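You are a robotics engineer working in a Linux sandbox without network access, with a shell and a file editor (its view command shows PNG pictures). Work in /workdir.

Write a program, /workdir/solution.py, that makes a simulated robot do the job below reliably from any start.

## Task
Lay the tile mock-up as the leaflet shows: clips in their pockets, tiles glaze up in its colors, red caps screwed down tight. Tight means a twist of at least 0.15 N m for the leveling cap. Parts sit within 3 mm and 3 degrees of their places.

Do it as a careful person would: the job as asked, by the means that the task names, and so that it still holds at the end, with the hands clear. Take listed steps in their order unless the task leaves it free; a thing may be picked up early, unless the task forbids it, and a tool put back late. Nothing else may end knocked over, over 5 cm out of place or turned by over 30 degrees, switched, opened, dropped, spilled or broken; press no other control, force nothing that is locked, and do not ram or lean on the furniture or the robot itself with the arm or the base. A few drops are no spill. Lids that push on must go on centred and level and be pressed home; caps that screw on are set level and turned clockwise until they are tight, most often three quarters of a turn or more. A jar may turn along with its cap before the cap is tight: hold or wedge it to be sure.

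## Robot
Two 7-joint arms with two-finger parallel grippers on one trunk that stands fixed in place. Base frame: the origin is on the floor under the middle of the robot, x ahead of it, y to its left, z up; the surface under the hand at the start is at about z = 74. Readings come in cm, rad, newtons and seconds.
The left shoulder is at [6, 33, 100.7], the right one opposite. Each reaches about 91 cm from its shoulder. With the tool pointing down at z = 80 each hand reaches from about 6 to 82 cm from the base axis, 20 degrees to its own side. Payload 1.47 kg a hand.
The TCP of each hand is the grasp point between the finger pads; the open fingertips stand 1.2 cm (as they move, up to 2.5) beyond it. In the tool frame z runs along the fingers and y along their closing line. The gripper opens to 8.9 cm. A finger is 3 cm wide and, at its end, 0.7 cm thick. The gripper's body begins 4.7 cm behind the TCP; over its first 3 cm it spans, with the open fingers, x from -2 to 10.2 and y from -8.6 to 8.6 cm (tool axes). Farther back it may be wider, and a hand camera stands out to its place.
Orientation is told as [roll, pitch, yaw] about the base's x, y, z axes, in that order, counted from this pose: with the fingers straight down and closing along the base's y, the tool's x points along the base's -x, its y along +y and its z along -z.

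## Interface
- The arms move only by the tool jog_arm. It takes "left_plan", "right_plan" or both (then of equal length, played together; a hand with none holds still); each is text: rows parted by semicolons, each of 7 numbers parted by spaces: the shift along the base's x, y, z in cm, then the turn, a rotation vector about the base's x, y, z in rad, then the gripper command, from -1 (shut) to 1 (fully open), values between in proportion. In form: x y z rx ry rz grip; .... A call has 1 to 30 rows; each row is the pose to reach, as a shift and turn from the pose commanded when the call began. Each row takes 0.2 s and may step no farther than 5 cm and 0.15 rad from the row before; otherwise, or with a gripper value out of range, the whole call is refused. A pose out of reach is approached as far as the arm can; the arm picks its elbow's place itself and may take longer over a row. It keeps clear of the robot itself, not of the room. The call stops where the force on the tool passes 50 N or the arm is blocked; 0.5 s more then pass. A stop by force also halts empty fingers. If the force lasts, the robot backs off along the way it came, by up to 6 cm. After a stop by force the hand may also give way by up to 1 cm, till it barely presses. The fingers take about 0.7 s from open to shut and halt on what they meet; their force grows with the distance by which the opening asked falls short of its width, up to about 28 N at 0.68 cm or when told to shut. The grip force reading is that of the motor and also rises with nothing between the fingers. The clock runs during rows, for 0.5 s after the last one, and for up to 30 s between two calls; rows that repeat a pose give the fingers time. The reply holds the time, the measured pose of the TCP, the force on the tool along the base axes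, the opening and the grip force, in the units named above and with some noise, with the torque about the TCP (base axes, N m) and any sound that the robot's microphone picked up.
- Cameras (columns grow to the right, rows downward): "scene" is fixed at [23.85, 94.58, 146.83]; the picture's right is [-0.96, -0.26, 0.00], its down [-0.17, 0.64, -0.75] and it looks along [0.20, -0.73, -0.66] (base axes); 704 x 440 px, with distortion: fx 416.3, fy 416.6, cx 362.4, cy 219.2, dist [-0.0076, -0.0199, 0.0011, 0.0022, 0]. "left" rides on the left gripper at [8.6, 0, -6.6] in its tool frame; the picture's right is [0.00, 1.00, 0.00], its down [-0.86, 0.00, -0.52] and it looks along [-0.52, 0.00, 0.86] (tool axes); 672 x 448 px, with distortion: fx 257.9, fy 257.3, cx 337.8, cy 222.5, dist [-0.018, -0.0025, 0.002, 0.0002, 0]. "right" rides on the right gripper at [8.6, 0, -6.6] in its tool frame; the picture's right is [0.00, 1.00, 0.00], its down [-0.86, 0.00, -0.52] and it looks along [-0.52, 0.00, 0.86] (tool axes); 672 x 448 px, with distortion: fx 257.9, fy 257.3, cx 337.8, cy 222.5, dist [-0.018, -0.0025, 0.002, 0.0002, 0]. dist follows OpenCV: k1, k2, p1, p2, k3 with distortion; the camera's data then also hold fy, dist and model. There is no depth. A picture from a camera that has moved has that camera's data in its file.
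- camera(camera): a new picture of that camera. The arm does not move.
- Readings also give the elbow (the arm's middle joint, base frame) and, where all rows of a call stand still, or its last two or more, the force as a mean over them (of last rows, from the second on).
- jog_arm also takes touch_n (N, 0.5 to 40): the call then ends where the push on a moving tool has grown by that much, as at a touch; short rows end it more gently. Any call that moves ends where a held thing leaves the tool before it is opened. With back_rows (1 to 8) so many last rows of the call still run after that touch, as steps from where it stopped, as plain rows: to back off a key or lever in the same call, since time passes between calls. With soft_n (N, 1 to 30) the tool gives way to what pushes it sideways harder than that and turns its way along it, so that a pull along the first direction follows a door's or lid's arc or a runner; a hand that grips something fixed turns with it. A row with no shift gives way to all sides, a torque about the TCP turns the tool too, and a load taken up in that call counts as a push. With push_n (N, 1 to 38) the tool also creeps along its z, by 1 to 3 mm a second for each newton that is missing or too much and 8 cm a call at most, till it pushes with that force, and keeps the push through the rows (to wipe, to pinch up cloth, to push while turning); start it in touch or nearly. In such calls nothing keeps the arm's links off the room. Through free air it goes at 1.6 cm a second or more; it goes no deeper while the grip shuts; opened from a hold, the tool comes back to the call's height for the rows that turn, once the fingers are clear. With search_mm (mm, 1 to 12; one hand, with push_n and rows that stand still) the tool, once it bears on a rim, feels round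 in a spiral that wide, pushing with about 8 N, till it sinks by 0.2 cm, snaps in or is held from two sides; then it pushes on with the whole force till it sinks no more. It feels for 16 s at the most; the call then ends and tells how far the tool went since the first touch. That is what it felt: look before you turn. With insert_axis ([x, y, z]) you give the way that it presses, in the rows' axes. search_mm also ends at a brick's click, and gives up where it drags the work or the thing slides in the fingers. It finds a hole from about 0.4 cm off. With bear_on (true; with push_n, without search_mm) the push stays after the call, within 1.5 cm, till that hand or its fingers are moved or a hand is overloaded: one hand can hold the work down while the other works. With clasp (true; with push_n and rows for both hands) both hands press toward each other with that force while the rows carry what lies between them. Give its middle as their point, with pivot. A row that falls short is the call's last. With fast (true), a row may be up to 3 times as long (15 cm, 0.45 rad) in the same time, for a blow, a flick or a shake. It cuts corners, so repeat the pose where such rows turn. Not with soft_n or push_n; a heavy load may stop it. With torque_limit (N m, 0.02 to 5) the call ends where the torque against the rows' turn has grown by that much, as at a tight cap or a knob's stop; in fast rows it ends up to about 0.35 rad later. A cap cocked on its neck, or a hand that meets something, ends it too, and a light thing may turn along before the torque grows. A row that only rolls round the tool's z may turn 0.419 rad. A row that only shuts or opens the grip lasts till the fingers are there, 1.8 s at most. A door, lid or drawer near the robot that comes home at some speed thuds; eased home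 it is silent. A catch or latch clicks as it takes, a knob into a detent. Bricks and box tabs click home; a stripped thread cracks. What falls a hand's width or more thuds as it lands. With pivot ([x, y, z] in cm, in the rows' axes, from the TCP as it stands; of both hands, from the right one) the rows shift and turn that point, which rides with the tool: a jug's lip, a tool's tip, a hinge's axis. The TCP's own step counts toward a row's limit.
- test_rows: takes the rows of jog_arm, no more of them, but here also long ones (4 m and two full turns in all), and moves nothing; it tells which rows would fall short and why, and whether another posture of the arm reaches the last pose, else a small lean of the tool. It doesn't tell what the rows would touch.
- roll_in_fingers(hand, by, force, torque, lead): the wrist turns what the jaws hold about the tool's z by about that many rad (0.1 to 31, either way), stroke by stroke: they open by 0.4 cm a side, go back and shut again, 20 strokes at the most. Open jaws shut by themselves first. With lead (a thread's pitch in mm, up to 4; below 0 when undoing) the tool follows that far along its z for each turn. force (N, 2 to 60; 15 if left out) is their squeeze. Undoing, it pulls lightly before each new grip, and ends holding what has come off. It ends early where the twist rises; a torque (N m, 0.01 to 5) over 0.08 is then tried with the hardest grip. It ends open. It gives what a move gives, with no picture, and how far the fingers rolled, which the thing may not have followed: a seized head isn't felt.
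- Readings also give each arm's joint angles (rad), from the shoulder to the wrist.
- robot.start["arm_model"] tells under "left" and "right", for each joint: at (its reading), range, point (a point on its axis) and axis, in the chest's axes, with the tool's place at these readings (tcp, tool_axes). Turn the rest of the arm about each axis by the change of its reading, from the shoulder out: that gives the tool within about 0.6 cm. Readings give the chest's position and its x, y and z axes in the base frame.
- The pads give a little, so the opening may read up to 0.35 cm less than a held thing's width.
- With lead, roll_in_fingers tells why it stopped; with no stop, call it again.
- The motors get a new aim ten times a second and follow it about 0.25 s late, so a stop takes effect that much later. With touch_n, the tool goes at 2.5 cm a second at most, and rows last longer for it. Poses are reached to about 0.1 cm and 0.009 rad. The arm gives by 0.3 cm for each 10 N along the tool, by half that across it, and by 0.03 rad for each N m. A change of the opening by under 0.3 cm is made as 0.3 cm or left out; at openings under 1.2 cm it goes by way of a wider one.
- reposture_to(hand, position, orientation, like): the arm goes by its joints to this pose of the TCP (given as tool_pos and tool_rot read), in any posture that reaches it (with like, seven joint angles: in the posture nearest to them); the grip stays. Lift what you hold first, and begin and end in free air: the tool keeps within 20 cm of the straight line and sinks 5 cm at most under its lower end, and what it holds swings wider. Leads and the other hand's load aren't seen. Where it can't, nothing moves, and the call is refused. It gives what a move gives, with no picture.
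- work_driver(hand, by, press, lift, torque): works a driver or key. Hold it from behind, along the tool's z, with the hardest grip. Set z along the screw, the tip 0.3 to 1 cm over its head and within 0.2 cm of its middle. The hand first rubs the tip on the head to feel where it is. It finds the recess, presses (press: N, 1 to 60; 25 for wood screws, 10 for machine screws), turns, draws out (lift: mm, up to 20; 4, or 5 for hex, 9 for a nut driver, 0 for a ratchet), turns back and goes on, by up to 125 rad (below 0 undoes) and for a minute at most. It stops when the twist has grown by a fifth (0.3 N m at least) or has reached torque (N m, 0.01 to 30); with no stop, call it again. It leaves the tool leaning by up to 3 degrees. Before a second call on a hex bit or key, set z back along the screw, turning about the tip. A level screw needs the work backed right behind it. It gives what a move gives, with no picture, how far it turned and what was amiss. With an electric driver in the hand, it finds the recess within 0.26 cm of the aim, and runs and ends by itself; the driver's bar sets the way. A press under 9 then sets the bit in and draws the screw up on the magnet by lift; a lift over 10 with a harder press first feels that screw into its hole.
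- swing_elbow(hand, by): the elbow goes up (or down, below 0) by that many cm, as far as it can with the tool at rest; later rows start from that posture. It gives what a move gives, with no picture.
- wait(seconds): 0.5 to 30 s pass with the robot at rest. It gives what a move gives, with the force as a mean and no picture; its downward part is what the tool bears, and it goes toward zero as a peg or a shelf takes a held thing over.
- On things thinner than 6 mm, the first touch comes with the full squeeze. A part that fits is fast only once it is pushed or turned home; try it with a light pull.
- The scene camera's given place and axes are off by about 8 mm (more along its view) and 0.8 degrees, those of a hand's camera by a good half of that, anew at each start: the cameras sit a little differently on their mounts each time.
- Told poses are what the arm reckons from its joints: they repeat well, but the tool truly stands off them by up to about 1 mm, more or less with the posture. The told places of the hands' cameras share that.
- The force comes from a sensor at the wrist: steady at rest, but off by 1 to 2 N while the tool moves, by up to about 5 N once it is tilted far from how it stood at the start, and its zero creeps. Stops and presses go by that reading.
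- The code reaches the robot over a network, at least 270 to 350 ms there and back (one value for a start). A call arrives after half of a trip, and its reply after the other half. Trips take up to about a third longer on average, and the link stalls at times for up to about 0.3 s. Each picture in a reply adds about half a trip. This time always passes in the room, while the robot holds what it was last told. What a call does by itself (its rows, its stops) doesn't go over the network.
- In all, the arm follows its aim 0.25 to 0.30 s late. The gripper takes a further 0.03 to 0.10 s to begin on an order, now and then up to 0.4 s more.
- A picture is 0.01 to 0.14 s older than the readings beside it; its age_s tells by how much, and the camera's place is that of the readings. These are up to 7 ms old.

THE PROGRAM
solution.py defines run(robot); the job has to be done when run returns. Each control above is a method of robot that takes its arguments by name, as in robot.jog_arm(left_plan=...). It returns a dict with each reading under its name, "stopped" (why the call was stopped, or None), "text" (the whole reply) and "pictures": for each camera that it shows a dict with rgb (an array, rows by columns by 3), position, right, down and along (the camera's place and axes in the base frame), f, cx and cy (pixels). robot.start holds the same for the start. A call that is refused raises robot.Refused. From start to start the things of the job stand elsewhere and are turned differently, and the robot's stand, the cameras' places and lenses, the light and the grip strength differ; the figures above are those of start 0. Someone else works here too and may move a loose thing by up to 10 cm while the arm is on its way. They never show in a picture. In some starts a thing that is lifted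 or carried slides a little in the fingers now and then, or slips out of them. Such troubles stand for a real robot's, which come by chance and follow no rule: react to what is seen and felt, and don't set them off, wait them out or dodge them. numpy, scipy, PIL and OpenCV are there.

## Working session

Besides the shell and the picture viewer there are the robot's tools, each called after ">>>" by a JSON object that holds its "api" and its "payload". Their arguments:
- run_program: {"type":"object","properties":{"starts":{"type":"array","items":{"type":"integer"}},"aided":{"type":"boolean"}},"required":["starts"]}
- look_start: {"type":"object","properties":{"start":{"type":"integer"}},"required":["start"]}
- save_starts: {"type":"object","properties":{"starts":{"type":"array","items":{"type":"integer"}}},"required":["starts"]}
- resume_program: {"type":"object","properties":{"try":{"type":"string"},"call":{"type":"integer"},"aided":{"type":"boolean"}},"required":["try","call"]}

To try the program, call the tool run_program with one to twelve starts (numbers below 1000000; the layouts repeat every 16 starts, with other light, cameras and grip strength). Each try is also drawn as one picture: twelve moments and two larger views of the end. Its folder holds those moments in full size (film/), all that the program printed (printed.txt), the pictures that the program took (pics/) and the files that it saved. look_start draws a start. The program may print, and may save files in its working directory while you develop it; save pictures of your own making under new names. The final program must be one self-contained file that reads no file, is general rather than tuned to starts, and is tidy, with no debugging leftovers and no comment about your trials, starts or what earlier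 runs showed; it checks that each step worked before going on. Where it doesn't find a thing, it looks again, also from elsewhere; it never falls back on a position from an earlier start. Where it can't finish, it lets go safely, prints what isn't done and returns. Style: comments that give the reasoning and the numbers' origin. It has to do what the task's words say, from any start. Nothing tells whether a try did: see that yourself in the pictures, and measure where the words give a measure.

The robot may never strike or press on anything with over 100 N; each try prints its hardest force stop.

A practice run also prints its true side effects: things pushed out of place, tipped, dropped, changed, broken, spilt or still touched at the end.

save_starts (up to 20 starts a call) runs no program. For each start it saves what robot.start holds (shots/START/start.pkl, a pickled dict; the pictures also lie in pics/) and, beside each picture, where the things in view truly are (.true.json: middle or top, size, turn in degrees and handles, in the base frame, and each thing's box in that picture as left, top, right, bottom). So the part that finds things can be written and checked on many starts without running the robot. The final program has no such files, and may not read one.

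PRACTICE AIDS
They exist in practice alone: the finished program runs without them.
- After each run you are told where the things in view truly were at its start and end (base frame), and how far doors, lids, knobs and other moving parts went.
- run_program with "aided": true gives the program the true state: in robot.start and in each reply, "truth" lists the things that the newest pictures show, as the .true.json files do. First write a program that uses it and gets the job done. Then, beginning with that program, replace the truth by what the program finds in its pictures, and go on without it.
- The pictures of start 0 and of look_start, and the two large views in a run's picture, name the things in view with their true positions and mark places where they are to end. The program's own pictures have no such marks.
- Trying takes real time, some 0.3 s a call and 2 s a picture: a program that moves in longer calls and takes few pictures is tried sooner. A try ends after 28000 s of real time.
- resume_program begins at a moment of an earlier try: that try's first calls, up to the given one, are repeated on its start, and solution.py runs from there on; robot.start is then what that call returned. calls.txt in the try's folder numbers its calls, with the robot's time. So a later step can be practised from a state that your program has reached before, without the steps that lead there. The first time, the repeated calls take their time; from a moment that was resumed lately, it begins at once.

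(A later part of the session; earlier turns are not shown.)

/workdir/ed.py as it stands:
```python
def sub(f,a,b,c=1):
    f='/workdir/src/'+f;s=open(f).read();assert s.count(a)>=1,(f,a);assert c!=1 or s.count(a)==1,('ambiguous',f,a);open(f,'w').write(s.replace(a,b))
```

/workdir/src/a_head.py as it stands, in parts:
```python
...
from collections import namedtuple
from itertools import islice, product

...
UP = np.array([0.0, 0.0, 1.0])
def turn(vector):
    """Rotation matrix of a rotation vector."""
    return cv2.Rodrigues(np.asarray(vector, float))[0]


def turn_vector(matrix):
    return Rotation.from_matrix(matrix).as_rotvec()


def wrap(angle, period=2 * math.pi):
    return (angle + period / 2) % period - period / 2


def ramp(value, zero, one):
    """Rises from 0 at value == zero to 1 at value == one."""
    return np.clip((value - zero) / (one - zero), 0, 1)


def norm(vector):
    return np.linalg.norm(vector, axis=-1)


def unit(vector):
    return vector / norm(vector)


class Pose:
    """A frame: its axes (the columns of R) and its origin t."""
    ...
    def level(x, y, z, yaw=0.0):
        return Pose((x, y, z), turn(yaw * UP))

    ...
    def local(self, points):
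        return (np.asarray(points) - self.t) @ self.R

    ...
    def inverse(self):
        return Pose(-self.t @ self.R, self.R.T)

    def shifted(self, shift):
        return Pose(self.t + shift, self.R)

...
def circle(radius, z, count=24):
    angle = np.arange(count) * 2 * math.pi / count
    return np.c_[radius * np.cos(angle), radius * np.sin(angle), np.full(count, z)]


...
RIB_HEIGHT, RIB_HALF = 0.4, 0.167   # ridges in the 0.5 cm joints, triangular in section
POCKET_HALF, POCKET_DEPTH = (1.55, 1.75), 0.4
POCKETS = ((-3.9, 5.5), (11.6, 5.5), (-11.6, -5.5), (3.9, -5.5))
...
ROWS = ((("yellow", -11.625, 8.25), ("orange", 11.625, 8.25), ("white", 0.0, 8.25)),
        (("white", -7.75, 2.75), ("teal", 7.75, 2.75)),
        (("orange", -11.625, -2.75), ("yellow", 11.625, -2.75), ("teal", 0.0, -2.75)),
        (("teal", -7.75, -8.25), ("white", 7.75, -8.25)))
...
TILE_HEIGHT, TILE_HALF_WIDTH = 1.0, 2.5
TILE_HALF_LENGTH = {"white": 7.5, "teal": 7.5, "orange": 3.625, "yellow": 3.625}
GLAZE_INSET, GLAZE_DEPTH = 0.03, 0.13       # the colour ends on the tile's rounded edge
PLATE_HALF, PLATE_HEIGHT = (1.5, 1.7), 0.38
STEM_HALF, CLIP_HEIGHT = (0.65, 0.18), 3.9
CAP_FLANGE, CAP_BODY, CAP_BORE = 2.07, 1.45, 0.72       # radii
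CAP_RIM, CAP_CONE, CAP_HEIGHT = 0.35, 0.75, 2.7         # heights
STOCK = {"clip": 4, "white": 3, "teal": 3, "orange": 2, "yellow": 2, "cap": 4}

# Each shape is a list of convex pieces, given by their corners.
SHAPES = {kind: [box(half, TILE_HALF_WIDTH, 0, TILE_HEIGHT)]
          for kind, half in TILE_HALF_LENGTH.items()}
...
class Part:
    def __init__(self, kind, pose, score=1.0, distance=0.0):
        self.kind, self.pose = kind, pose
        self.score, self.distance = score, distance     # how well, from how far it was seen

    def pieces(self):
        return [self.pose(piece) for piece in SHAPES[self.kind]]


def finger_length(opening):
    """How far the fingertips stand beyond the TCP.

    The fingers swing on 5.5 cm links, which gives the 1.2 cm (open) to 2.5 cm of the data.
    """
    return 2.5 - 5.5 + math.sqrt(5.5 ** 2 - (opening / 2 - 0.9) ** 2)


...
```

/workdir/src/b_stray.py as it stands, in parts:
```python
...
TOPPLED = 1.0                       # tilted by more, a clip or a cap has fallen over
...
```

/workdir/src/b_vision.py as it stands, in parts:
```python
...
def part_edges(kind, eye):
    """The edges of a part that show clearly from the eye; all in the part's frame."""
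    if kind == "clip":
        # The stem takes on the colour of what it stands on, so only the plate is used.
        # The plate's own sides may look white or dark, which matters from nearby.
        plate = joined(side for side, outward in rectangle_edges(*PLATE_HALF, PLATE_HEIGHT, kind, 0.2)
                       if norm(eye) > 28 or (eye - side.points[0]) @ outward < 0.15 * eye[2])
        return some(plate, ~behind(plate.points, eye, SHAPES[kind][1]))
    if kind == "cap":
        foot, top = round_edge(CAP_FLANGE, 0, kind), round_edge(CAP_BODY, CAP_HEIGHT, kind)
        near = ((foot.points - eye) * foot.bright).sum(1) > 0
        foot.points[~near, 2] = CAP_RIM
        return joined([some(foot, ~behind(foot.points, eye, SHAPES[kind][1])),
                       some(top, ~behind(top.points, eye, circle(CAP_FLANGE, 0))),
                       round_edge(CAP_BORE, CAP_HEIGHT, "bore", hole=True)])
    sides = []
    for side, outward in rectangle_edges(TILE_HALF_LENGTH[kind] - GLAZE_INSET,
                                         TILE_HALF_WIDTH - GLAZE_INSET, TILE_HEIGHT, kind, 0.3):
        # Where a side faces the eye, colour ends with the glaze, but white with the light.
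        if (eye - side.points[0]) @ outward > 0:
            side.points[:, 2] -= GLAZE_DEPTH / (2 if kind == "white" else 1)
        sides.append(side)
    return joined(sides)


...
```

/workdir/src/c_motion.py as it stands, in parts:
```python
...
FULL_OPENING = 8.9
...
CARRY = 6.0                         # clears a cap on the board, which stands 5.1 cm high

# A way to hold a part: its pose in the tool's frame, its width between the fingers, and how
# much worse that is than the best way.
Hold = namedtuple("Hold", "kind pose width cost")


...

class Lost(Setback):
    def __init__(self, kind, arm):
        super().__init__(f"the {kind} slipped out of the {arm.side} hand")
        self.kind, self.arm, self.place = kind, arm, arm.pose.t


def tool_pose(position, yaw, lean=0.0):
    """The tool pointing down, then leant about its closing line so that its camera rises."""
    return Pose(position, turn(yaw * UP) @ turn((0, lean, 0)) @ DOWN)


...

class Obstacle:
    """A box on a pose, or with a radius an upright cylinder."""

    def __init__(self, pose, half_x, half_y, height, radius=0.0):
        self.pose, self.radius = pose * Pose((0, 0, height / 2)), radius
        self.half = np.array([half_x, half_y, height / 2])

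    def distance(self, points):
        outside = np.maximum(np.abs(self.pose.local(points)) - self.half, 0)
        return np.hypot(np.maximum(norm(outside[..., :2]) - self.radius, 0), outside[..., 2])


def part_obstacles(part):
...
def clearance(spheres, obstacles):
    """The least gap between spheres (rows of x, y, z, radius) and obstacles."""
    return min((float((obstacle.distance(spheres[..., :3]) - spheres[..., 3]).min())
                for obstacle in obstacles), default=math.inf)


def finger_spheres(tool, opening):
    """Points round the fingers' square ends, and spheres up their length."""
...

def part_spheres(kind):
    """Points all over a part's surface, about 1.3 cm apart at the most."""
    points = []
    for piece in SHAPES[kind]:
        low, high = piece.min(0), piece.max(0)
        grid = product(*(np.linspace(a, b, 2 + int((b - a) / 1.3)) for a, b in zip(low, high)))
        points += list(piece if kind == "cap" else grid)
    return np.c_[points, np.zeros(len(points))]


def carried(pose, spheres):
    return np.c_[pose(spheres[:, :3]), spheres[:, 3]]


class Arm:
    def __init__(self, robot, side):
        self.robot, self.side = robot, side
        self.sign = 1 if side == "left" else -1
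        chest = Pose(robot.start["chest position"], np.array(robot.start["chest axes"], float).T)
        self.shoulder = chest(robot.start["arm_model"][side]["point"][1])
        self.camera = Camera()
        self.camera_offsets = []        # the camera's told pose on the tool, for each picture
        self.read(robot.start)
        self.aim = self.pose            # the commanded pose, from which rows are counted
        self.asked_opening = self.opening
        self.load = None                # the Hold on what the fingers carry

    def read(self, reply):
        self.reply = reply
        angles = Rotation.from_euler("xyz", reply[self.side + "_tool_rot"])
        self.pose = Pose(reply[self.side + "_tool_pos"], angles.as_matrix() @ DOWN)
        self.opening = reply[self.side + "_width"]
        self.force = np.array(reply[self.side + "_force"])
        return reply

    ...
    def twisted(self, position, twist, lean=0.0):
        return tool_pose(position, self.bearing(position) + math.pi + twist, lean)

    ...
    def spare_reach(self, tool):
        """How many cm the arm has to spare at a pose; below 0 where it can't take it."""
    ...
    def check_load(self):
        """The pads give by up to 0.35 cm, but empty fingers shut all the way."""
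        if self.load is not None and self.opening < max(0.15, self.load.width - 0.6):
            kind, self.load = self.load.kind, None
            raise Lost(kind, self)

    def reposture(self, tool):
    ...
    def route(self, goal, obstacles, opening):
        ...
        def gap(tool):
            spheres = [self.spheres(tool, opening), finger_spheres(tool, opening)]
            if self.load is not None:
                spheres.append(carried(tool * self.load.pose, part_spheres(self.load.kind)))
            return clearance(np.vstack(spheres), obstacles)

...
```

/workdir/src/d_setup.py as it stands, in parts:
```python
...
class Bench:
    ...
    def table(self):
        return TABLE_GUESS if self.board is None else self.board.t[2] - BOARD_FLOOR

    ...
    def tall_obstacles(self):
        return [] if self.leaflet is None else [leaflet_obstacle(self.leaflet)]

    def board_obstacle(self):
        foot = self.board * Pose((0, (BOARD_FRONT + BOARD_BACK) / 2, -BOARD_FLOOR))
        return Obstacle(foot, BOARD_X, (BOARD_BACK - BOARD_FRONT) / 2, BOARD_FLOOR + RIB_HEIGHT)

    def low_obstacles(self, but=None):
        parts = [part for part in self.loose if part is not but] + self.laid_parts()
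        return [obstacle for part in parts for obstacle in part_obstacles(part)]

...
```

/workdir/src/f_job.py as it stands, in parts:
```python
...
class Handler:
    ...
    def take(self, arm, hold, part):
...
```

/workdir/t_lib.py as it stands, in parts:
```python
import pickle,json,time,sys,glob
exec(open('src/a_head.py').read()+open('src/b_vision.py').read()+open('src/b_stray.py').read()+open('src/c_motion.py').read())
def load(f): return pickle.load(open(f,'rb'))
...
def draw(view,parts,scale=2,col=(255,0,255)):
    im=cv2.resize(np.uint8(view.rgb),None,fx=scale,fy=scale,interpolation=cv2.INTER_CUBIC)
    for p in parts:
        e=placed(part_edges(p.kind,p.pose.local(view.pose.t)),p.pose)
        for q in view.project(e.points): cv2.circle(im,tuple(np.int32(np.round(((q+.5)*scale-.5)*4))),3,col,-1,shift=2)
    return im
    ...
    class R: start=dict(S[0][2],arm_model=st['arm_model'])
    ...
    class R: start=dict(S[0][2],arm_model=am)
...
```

```bash
cd /workdir && grep -h "roll" runs/018_start0/log.txt runs/018_start7/log.txt | cut -c1-620; cat runs/018_start7/printed.txt | tail -20; ls runs/018_start7
```

```text
  #321 700s roll r {'by': 20, 'force': 15, 'torque': 0.25, 'lead': 2.5} [50.75, 10.65, 79.9] [0.0, -0.005, 2.163] F [0.2, 0.1, 0.2] M [-0.01, 0.01, -0.01] w 4.29 el 119 q7 1.614 STOP {'fingers rolled': 17.279, 'strokes': 8}
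  #336 794s roll r {'by': 20, 'force': 15, 'torque': 0.25, 'lead': 2.5} [50.91, -4.82, 79.99] [-0.002, -0.009, 2.246] F [0.1, 0.1, -0.1] M [-0.01, 0.02, -0.01] w 4.21 el 125 q7 1.358 STOP {'fingers rolled': 17.174, 'strokes': 8}
  #351 889s roll r {'by': 20, 'force': 15, 'torque': 0.25, 'lead': 2.5} [39.57, 18.17, 79.78] [-0.002, 0.009, 2.45] F [0.2, 0.2, 0.0] M [-0.02, 0.02, -0.01] w 4.29 el 120 q7 1.651 STOP {'fingers rolled': 17.558, 'strokes': 8}
  #378 1011s roll l {'by': 20, 'force': 15, 'torque': 0.25, 'lead': 2.5} [39.89, 2.68, 80.33] [0.007, 0.011, 1.079] F [-0.2, 0.0, -0.1] M [0.02, -0.04, 0.01] w 4.17 el 128 q7 -1.171 STOP {'fingers rolled': 17.349, 'strokes': 8}
  #322 666s roll r {'by': 20, 'force': 15, 'torque': 0.25, 'lead': 2.5} [48.42, 3.82, 79.91] [-0.012, 0.0, 1.7] F [-0.3, 0.7, 0.3] M [-0.11, -0.05, 0.01] w 4.35 el 118 q7 2.7  {'fingers rolled': 17.104, 'strokes': 6}
  #323 687s roll r {'by': 20, 'force': 15, 'torque': 0.25, 'lead': 2.5} [48.49, 3.81, 79.96] [0.01, -0.005, -1.059] F [-0.5, 0.2, 0.2] M [-0.05, -0.08, 0.0] w 4.29 el 111 q7 -0.684 STOP {'fingers rolled': 0.524, 'strokes': 2}
  #338 782s roll r {'by': 20, 'force': 15, 'torque': 0.25, 'lead': 2.5} [48.44, -11.61, 80.4] [0.003, -0.004, 2.21] F [-0.1, 0.4, 0.4] M [-0.07, 0.0, -0.01] w 4.2 el 123 q7 1.957 STOP {'fingers rolled': 16.738, 'strokes': 8}
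  #353 848s roll r {'by': 20, 'force': 15, 'torque': 0.25, 'lead': 2.5} [37.47, 11.59, 80.64] [-0.005, -0.009, 1.723] F [-1.2, 2.4, 0.4] M [-0.1, 0.02, 0.02] w 2.88 el 112 q7 3.067 STOP {'fingers rolled': 1.902, 'strokes': 7}
FAILED at 17 unsupported operand type(s) for *: 'NoneType' and 'Pose'
calls.txt
ctx.pkl
film
film.png
log.txt
pics
printed.txt
rec.pkl
solution.py
state0.pkl
state1.pkl
state10.pkl
state11.pkl
state12.pkl
state13.pkl
state14.pkl
state15.pkl
state16.pkl
state2.pkl
state3.pkl
state4.pkl
state5.pkl
state6.pkl
state7.pkl
state8.pkl
state9.pkl
```

```bash
cd /workdir && cp -r src src_bak1 && cat > src/e_plan.py <<'EOF'

# --------------------------------------------------------------------------------------
# Choosing how to take a part and put it down
# --------------------------------------------------------------------------------------

RELEASE = 0.8                       # the fingers open by this much to let go
ROUGH = 2.0                         # the cost of a hold that only serves to bring a part nearer
LEANS = (0, 0.12, 0.25, 0.4, 0.55, 0.7, 0.85)       # 0.55 adds about 12 cm to the reach

# Where a hand stands to take, press or leave a part, with which opening, and by how much
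# that is higher than it would be with nothing in the fingers' way.
Stance = namedtuple("Stance", "cost tool opening lift")
# To carry a part to a pose.
Carry = namedtuple("Carry", "cost arm hold part target")
# To press on a spot of a tile, given in its frame, and so draw it along.
Slide = namedtuple("Slide", "arm part spot shift")


def list_holds(kind):
    """The ways to hold an upright part from above, the best first."""
    # Each: the tool's yaw on the part, the width, the height of the fingers' lowest corner
    # over the part's underside, the shifts off its middle, and the cost.
    if kind == "clip":
        grips = [(0.0, 2 * STEM_HALF[1], 1.8, (0,), 0.0)]
        grips += [(yaw, 2 * STEM_HALF[0], 1.8, (0,), ROUGH) for yaw in (1.3, math.pi / 2, 1.84)]
    elif kind == "cap":
        grips = [(0.0, 2 * CAP_BODY, 1.0, (0,), 0.0)]
    elif TILE_HALF_LENGTH[kind] > 5:
        grips = [(0.0, 2 * TILE_HALF_WIDTH, 0.15, (0, 1, -1, 2, -2, 3.5, -3.5), 0.0)]
    else:
        grips = [(math.pi / 2, 2 * TILE_HALF_LENGTH[kind], 0.15, (0, 0.8, -0.8), 0.0),
                 (0.0, 2 * TILE_HALF_WIDTH, 0.15, (0, 1.5, -1.5), 0.2)]
    holds = []
    for (yaw, width, tip, shifts, cost), lean in product(grips, LEANS):
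        tool = tool_pose((0, 0, 0), yaw, lean)
        if kind not in TILES:
            pinch = 0, 0, finger_length(width) - 0.6
            tip -= 0.9 * math.sin(lean)         # the lowest corner stands beside the part
        elif lean < 0.6:
            # The more they lean, the more the fingers take a tile with one corner only.
            pinch = -1.5 * lean / 0.7, 0, finger_length(width)
        else:
            continue
        height = tip + tool(pinch)[2] - tool((-1.5, 0, finger_length(width)))[2]
        for shift in shifts:
            place = turn(yaw * UP) @ (shift, 0, height) - tool(pinch)
            holds.append(Hold(kind, tool.shifted(place).inverse(), width,
                              cost + 2 * lean + 0.25 * abs(shift), SYMMETRY[kind]))
    return sorted(holds, key=lambda hold: hold.cost)


HOLDS = {kind: list_holds(kind) for kind in STOCK}


def righting_holds(part):
    """Holds on the base of a toppled part, each with the lean at which to let go of it.

    The hand can lean from -0.15, where its camera nears the table, to 1.0. That turns
    the part by 66 degrees, and from under 60 it falls upright.
    """
    axes = part.pose.R
    downhill = np.cross(UP, axes[:, 2])         # a turn about this tilts it further
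    if part.kind == "clip":
        side = int(abs(downhill @ axes[:, 1]) > abs(downhill @ axes[:, 0]))
        width, lines = 2 * PLATE_HALF[side], [axes[:, side] * np.sign(downhill @ axes[:, side])]
    else:
        width, lines = 2 * CAP_FLANGE, [downhill] if norm(downhill) > 0.4 else circle(1, 0, 6)
    ways = [(-1, -0.15, 1.0), (-1, 0.0, 1.0), (-1, 0.0, 0.85), (1, 1.0, -0.15), (1, 0.85, -0.15),
            (-1, 0.15, 1.0), (1, 0.7, -0.15)]
    # At the least it is laid down another way round, from which the next try can start.
    ways += [(sign, lean, lean) for lean in (0.0, 0.4) for sign in (1, -1)]
    for (sign, first, last), line in product(ways, lines):
        tool = tool_pose((0, 0, 0), math.atan2(-sign * line[0], sign * line[1]), first)
        tool = tool.shifted(part.pose((0, 0, 0.2)) - tool((0, 0, finger_length(width) - 0.9)))
        yield Hold(part.kind, tool.inverse() * part.pose, width, ROUGH, 1), last


def cheapest(options):
    return min(filter(None, options), key=lambda option: option.cost, default=None)


class Planner:
    def __init__(self, bench):
        self.bench = bench
        self.failures = []          # (arm, tool pose) of the stances that haven't worked

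    # ---- where a hand can stand ----

    def near(self, position, but=None, reach=14):
        """The obstacles that a hand at work there could meet."""
        bench = self.bench
        return [obstacle for obstacle in bench.low_obstacles(but) + [bench.board_obstacle()]
                if obstacle.distance(position) < reach]

    def has_room(self, arm, tool, opening):
        """Whether the arm reaches a pose and the one above it, clear of table and leaflet."""
        if arm.spare_reach(tool) < 0 or arm.spare_reach(tool.shifted(CARRY * UP)) < 0:
            return False
        spheres = arm.spheres(tool, opening)
        return (spheres[:, 2] - spheres[:, 3]).min() > self.bench.table + 1 and clearance(
            np.r_[spheres, finger_spheres(tool, opening)], self.bench.tall_obstacles()) > 0.5

    def stance(self, arm, tool, width, opening, but, most_lift, margin):
        """The lowest Stance over a pose at which the fingers can open and shut, or None."""
        if not self.has_room(arm, tool, opening):
            return None
        spheres = np.r_[finger_spheres(tool, width), finger_spheres(tool, opening),
                        arm.spheres(tool, opening)]
        # The fingers' ends may come near a neighbour's top; the rest needs more room.
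        spheres[spheres[:, 3] > 0, 3] += 0.15
        lifts = np.arange(0, most_lift + 0.01, 0.04)
        lifts = lifts[spheres[:, 2].min() + lifts > self.bench.table + 0.1]
        obstacles = self.near(tool.t, but)
        for lift in lifts:
            gap = clearance(spheres + (0, 0, lift, 0), obstacles)
            if gap > margin:
                failed = sum(other is arm and norm(pose.t - tool.t) < 2
                             and norm(turn_vector(pose.R @ tool.R.T)) < 0.1
                             for other, pose in self.failures)
                return Stance(lift + failed + float(ramp(gap, 0.6, 0.0)), tool.shifted(lift * UP),
                              opening, lift)
        return None

    def to_take(self, arm, hold, part):
        """The best Stance to take a part with this hold, or None."""
        stances = []
        for pose in alike(part.pose, hold.turns):
            tool = pose * hold.pose.inverse()
            # Where room is short, the fingers pass a part at 3.5 mm, thrice the eye's error.
            for room, cost in ((1.6 if part.kind in TILES else 2.2, 0.0), (0.7, 0.8)):
                stance = self.stance(arm, tool, hold.width, min(FULL_OPENING, hold.width + room),
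                                     part, 0.4 * part.stray, 0.12)
                if stance:
                    cost += stance.cost + 0.1 * abs(arm.twist(tool))
                    stances.append(stance._replace(cost=cost))
                    break
        return cheapest(stances)

    def to_leave(self, arm, hold, target, but=None):
        """The best Stance to leave a part at a pose, or None."""
        # A finger is too thick for a joint, so beside another a tile falls the last bit.
        most_lift = TILE_HEIGHT if hold.kind in TILES or hold.turns == 1 else 0.0
        # Screwing turns the tool clockwise, so it begins on the other side.
        best_twist = 1.0 if hold.kind == "cap" else 0.0
        stances = [self.stance(arm, pose * hold.pose.inverse(), hold.width, hold.width + RELEASE,
                               but, most_lift, 0.06) for pose in alike(target, hold.turns)]
        return cheapest(stance._replace(cost=stance.cost + 0.1 * abs(arm.twist(stance.tool) - best_twist))
                        for stance in stances if stance)

    def to_press(self, arm, part, spot, shift):
        """A Stance for the shut fingers on a spot of a tile, with room to draw it, or None."""
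        point = part.pose(spot)
        for lean, twist in product(LEANS[:1] + LEANS[2:], (0, 0.8, -0.8, 1.6, -1.6)):
            tool = arm.twisted(point, twist, lean)
            tool = tool.shifted(point - tool((-1.5 if lean else 0, 0, finger_length(0))))
            # Tiles as high as the one that is pressed don't count as in the way.
            if self.has_room(arm, tool, 0) and all(
                    self.stance(arm, tool.shifted(k * shift + 0.5 * UP), 0, 0, part, 0, 0.3)
                    for k in np.linspace(0, 1, 2 + int(norm(shift) / 2))):
                return Stance(lean, tool, 0.0, 0.0)
        return None

    # ---- carrying ----

    def holds_for(self, kind, target):
        """(cost, arm, hold) of the ways to bring a part into its place on the board."""
        # A cap is screwed on with the tool along its stem.
        limit = {"cap": 0, "clip": ROUGH - 0.1}.get(kind, math.inf)
        ways = [(hold.cost + stance.cost, arm, hold)
                for arm, hold in product(self.bench.arms, HOLDS[kind])
                if hold.cost <= limit and (stance := self.to_leave(arm, hold, target))]
        return sorted(ways, key=lambda way: way[0])

    def direct(self, parts, target, ways):
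        """The best Carry of one of the parts straight into its place, or None."""
        best = None
        for (cost, arm, hold), part in product(ways, parts):
            cost += 2 * (1 - min(part.score, 0.9))
            if best is None or cost < best.cost:
                stance = self.to_take(arm, hold, part)
                best = cheapest([best, stance and Carry(cost + stance.cost, arm, hold, part, target)])
        return best

    def is_on_table(self, part):
        """Whether a part lies within what is known to be table."""
        edge = cv2.convexHull(np.float32(self.bench.table_top))
        return all(cv2.pointPolygonTest(edge, (float(x), float(y)), True) > -1
                   for x, y, _ in part.pieces()[0])

    def is_free(self, part, but, margin):
        obstacles = self.near(part.pose.t, but) + self.bench.tall_obstacles()
        return self.is_on_table(part) and clearance(part_spheres(part), obstacles) > margin

    def free_places(self, kind, near, but=None, margin=2.0):
        """Places on the table where a part could be put, as Parts, the nearest first."""
        bench = self.bench
        low, high = np.min(bench.table_top, 0), np.max(bench.table_top, 0)
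        spots = np.array([(x, y, bench.table) for x in np.arange(low[0] + 2, high[0], 2.0)
                          for y in np.arange(low[1] + 2, high[1], 2.0)])
        room = min(SHAPES[kind][0][:, :2].max(0)) + margin
        for obstacle in bench.low_obstacles(but) + bench.tall_obstacles() + [bench.board_obstacle()]:
            spots = spots[obstacle.distance(spots) > room]
        for spot in spots[np.argsort(norm(spots - near))]:
            for yaw in np.radians(np.arange(0, 180, 180 if kind == "cap" else 30)):
                part = Part(kind, Pose.level(*spot, yaw))
                if self.is_free(part, but, margin):
                    yield part

    def takes(self, part, limit=math.inf):
        """For each arm the first two ways to take a part, as (cost, arm, hold)."""
        takes = []
        for arm in self.bench.arms:
            stances = ((hold, self.to_take(arm, hold, part))
                       for hold in HOLDS[part.kind] if hold.cost < limit)
            takes += islice(((hold.cost + stance.cost, arm, hold) for hold, stance in stances
                             if stance and hold.cost + stance.cost < limit), 2)
        return sorted(takes, key=lambda take: take[0])

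    def relay(self, parts, toward, ways=None):
        """A Carry to a free place on the table, from where one of the ways leads on, or None."""
        onward = ways and [way for way in ways if way[0] < ways[0][0] + 0.5][:6]
        choices = [(takes, part) for part in parts if (takes := self.takes(part))]
        for takes, part in sorted(choices, key=lambda c: c[0][0][0] + 2 * (1 - c[1].score)):
            # With no way to go on by, it is only to be put out of the way.
            but, margin = (part, 2.0) if onward else (None, 3.0)
            for stop in self.free_places(part.kind, (part.pose.t + toward) / 2, but, margin):
                if onward and all(arm.spare_reach(arm.twisted(stop.pose.t, 0)) < 2 for _, arm, _ in onward):
                    continue
                for cost, arm, hold in takes:
                    if self.to_leave(arm, hold, stop.pose, part) and (not onward or any(
                            self.to_take(arm, hold, stop) for _, arm, hold in onward)):
                        return Carry(cost, arm, hold, part, stop.pose)
        return None

    def righting(self, part):
        """A Carry that lets a toppled part fall upright on a free place, or None."""
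        places = list(islice(self.free_places("cap", part.pose.t, part, 4.0), 150))
        for (hold, lean), arm in product(righting_holds(part), self.bench.arms):
            if self.to_take(arm, hold, part):
                # Leaning sideways, the wrist stays well bent.
                for place, twist in product(places, (1.8, -1.8)):
                    target = arm.twisted(place.pose.t, twist, lean) * hold.pose
                    lowest = target(np.vstack(SHAPES[part.kind]))[:, 2].min()
                    target = target.shifted(np.r_[(place.pose.t - target.t)[:2], self.bench.table - lowest])
                    if self.to_leave(arm, hold, target, part):
                        return Carry(ROUGH, arm, hold, part, target)
        return None

    # ---- sliding ----

    def can_slide(self, part, shift):
        """Whether a tile would get no nearer than 6 mm, or than it is, to anything."""
        way = np.linspace(0, 1, 2 + int(norm(shift) / 0.7))[:, None, None] * np.r_[shift, 0]
        spheres = part_spheres(part)
        return all(clearance(spheres + way, [obstacle]) > min(0.6, clearance(spheres, [obstacle]) - 0.1)
                   for obstacle in self.near(part.pose.t, part, 30) + self.bench.tall_obstacles())

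    def slide(self, parts):
        """The shortest Slide that brings one of the tiles to where it can be taken, or None."""
        bench, spot = self.bench, TILE_HEIGHT * UP
        for limit, length, part in product((0.9, 1.8), (2, 4, 6, 9, 12, 15, 18), parts):
            for shift in circle(length, 0, 16):
                end = Part(part.kind, Pose.level(*(part.pose.t + shift)[:2], bench.table, part.pose.yaw))
                if clearance(part_spheres(end), [bench.board_obstacle()]) < 0:
                    end.pose.t[2] = max(part.pose.t[2], bench.board.t[2] + RIB_HEIGHT)
                if self.can_slide(part, shift) and self.is_on_table(end):
                    with bench.without(part):
                        takeable = self.takes(end, limit)
                    for arm in bench.arms if takeable else ():
                        if self.to_press(arm, part, spot, shift):
                            return Slide(arm, part, spot, shift)
        return None

    def nudge(self, part, target):
        """A Slide that draws a tile into its cell by the end that is most amiss, or None."""
        if part.kind not in TILES or apart(part.kind, part.pose, target) > 2:
            return None
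        home = min(alike(target, 2), key=lambda pose: abs(wrap(pose.yaw - part.pose.yaw)))
        spots = [np.array([side * (TILE_HALF_LENGTH[part.kind] - 2.5), 0, TILE_HEIGHT])
                 for side in (-1, 1)]
        spot = max(spots, key=lambda spot: norm(home(spot) - part.pose(spot)))
        shift = (home(spot) - part.pose(spot)) * (1, 1, 0)
        # The fingers lag by some 1.5 mm as they draw.
        shift += 0.15 * unit(shift)
        return next((Slide(arm, part, spot, shift) for arm in self.bench.arms
                     if self.to_press(arm, part, spot, shift)), None)

    # ---- what to do next ----

    def fetch(self, parts, target):
        """The Carry or Slide that gets one of the parts nearer to its place, or None."""
        kind = parts[0].kind
        ways = self.holds_for(kind, target)
        move = self.direct(parts, target, ways) or self.relay(parts, target.t, ways)
        if move is None and kind in TILES:
            move = self.slide(parts)
        return move or self.make_room(parts)

    def make_room(self, parts):
        """A Carry that takes away a neighbour which keeps the fingers from a part, or None."""
        bench = self.bench
        for part, other in product(parts, bench.loose):
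            if other not in parts and clearance(part_spheres(part), part_obstacles(other)) < 10:
                with bench.without(other):
                    helps = self.takes(part) or part.kind in TILES and self.slide([part])
                if helps and (move := self.relay([other], 2 * other.pose.t - part.pose.t)):
                    return move
        return None

    def next_move(self, kind, target):
        """Parts that have fallen come first, from the top down: they may be in the way."""
        bench = self.bench
        strays = sorted((part for part in bench.loose if part.stray), key=lambda part: -part.pose.t[2])
        if not strays:
            parts = [part for part in bench.loose if part.kind == kind]
            return self.fetch(parts, target)
        part = strays[0]
        if part.pose.tilt > TOPPLED and part.kind not in TILES:
            return self.righting(part) or self.make_room([part])
        if part.kind == kind and len(strays) == 1:
            return self.nudge(part, target) or self.fetch([part], target)
        return self.relay([part], part.pose.t) or (self.slide([part]) if part.kind in TILES else None)

EOF
python3 - <<'EOF'
import sys;sys.path.insert(0,'/workdir')
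from ed import sub
sub('a_head.py','''from itertools import''','''from contextlib import contextmanager
from itertools import''')
sub('a_head.py','''GLAZE_INSET,''','''TILES = tuple(TILE_HALF_LENGTH)
GLAZE_INSET,''')
sub('a_head.py','''
# Each shape is a list''','''# In so many turns about its z a part is the same; for the round cap 16 is choice enough.
SYMMETRY = {kind: 16 if kind == "cap" else 2 for kind in STOCK}

# Each shape is a list''')
sub('a_head.py','''    def __init__(self, kind, pose, score=1.0, distance=0.0):
        self.kind, self.pose = kind, pose
        self.score, self.distance = score, distance     # how well, from how far it was seen

    def pieces(self):
        return [self.pose(piece) for piece in SHAPES[self.kind]]
''','''    def __init__(self, kind, pose, score=1.0, distance=0.0, stray=False):
        self.kind, self.pose = kind, pose
        self.score, self.distance = score, distance     # how well, from how far it was seen
        self.stray = stray          # it has fallen, and doesn't rest upright on the table

    def pieces(self):
        return [self.pose(piece) for piece in SHAPES[self.kind]]


# The parts in the leaflet's order, each with its pose in the board's frame.
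CLIP_STEPS = [Part("clip", Pose((x, y, -POCKET_DEPTH))) for x, y in POCKETS]
TILE_STEPS = [Part(kind, Pose((x, y, 0))) for row in ROWS for kind, x, y in row]
CAP_STEPS = [Part("cap", Pose((x, y, TILE_HEIGHT))) for x, y in POCKETS]
STEPS = CLIP_STEPS + TILE_STEPS + CAP_STEPS


def alike(pose, turns):
    return [pose * Pose.level(0, 0, 0, 2 * math.pi * k / turns) for k in range(turns)]


def apart(kind, a, b):
    """How far the corners of a part at one pose are from where they'd be at the other."""
    corners = np.outer((0, CAP_HEIGHT), UP) if kind == "cap" else SHAPES[kind][0]
    return min(norm(a(corners) - pose(corners)).max() for pose in alike(b, 2))
''')
import re
for f in('b_vision.py','b_stray.py'):
    s=open('/workdir/src/'+f).read();s=re.sub(r' in TILE_HALF_LENGTH\b(?!\.)',' in TILES',s);open('/workdir/src/'+f,'w').write(s)
sub('c_motion.py','''# A way to hold a part: its pose in the tool's frame, its width between the fingers, and how
# much worse that is than the best way.
Hold = namedtuple("Hold", "kind pose width cost")
''','''# A way to hold a part: its pose in the tool's frame, its width between the fingers, how
# much worse that is than the best way, and in how many of the part's turns it will do.
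Hold = namedtuple("Hold", "kind pose width cost turns")
''')
sub('c_motion.py','''class Lost(Setback):
    def __init__(self, kind, arm):
        super().__init__(f"the {kind} slipped out of the {arm.side} hand")
        self.kind, self.arm, self.place = kind, arm, arm.pose.t
''','''class Astray(Setback):
    """A part isn't where it should be, and is to be looked for round a place."""

    def __init__(self, kind, place, what):
        super().__init__(f"a {NAMES[kind]} {what}")
        self.kind, self.place = kind, place
''')
sub('a_head.py','''# In so many turns''','''NAMES = {kind: kind + " tile" if kind in TILES else kind for kind in STOCK}
# In so many turns''')
sub('c_motion.py','''        outside = np.maximum(np.abs(self.pose.local(points)) - self.half, 0)
        return np.hypot(np.maximum(norm(outside[..., :2]) - self.radius, 0), outside[..., 2])
''','''        """Below 0 inside."""
        x, y, z = np.moveaxis(np.abs(self.pose.local(points)) - self.half, -1, 0)
        return beyond_corner(beyond_corner(x, y) - self.radius, z)
''')
sub('c_motion.py','''class Obstacle:''','''def beyond_corner(a, b):
    """The signed distance from a corner's solid, given those from its two faces."""
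    return np.hypot(np.maximum(a, 0), np.maximum(b, 0)) + np.minimum(np.maximum(a, b), 0)


class Obstacle:''')
sub('c_motion.py','''def part_spheres(kind):
    """Points all over a part's surface, about 1.3 cm apart at the most."""
    points = []
    for piece in SHAPES[kind]:
        low, high = piece.min(0), piece.max(0)
        grid = product(*(np.linspace(a, b, 2 + int((b - a) / 1.3)) for a, b in zip(low, high)))
        points += list(piece if kind == "cap" else grid)
    return np.c_[points, np.zeros(len(points))]
''','''def part_spheres(part):
    """Points all over a part's surface, about 1.3 cm apart at the most."""
    points = []
    for piece in SHAPES[part.kind]:
        low, high = piece.min(0), piece.max(0)
        grid = product(*(np.linspace(a, b, 2 + int((b - a) / 1.3)) for a, b in zip(low, high)))
        points += list(piece if part.kind == "cap" else grid)
    return np.c_[part.pose(points), np.zeros(len(points))]
''')
sub('c_motion.py','carried(tool * self.load.pose, part_spheres(self.load.kind))','part_spheres(Part(self.load.kind, tool * self.load.pose))')
sub('c_motion.py','''        if self.load is not None and self.opening < max(0.15, self.load.width - 0.6):
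            kind, self.load = self.load.kind, None
            raise Lost(kind, self)
''','''        if self.load is not None and (self.opening < max(0.15, self.load.width - 0.6)
                                      or "left the tool" in str(self.reply["stopped"])):
            kind, self.load = self.load.kind, None
            raise Astray(kind, self.pose.t, "slipped out of the fingers")
''')
sub('c_motion.py','''        self.load = None                # the Hold on what the fingers carry
''','''        self.load = None                # the Hold on what the fingers carry
        self.load_bias = Pose()         # by how much the camera misjudges the load's pose
''')
EOF
python3 - <<'EOF'
import pickle
from t_lib import stream
EOF
grep -n "STOP" runs/018_start7/log.txt | head -3 | cut -c1-200
```

```text
11:  #11 31s jog_ l {'touch_n': 5} [34.74, 7.83, 77.85] [0.0, -0.002, 1.567] F [-0.2, -0.1, 0.1] M [0.01, -0.04, 0.0] w 0.0 el 129 q7 -0.789 STOP 
12:  #12 33s jog_ l {'touch_n': 5} [34.75, 7.81, 77.85] [0.0, -0.002, 1.567] F [-0.6, 0.2, 1.0] M [0.0, -0.03, 0.0] w 0.0 el 129 q7 -0.789 STOP 
25:  #25 61s jog_ r {'touch_n': 5} [34.64, -7.79, 77.81] [0.0, -0.002, -1.583] F [-0.1, -0.1, 0.1] M [0.01, -0.02, 0.0] w 0.0 el 129 q7 -0.883 STOP 
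```

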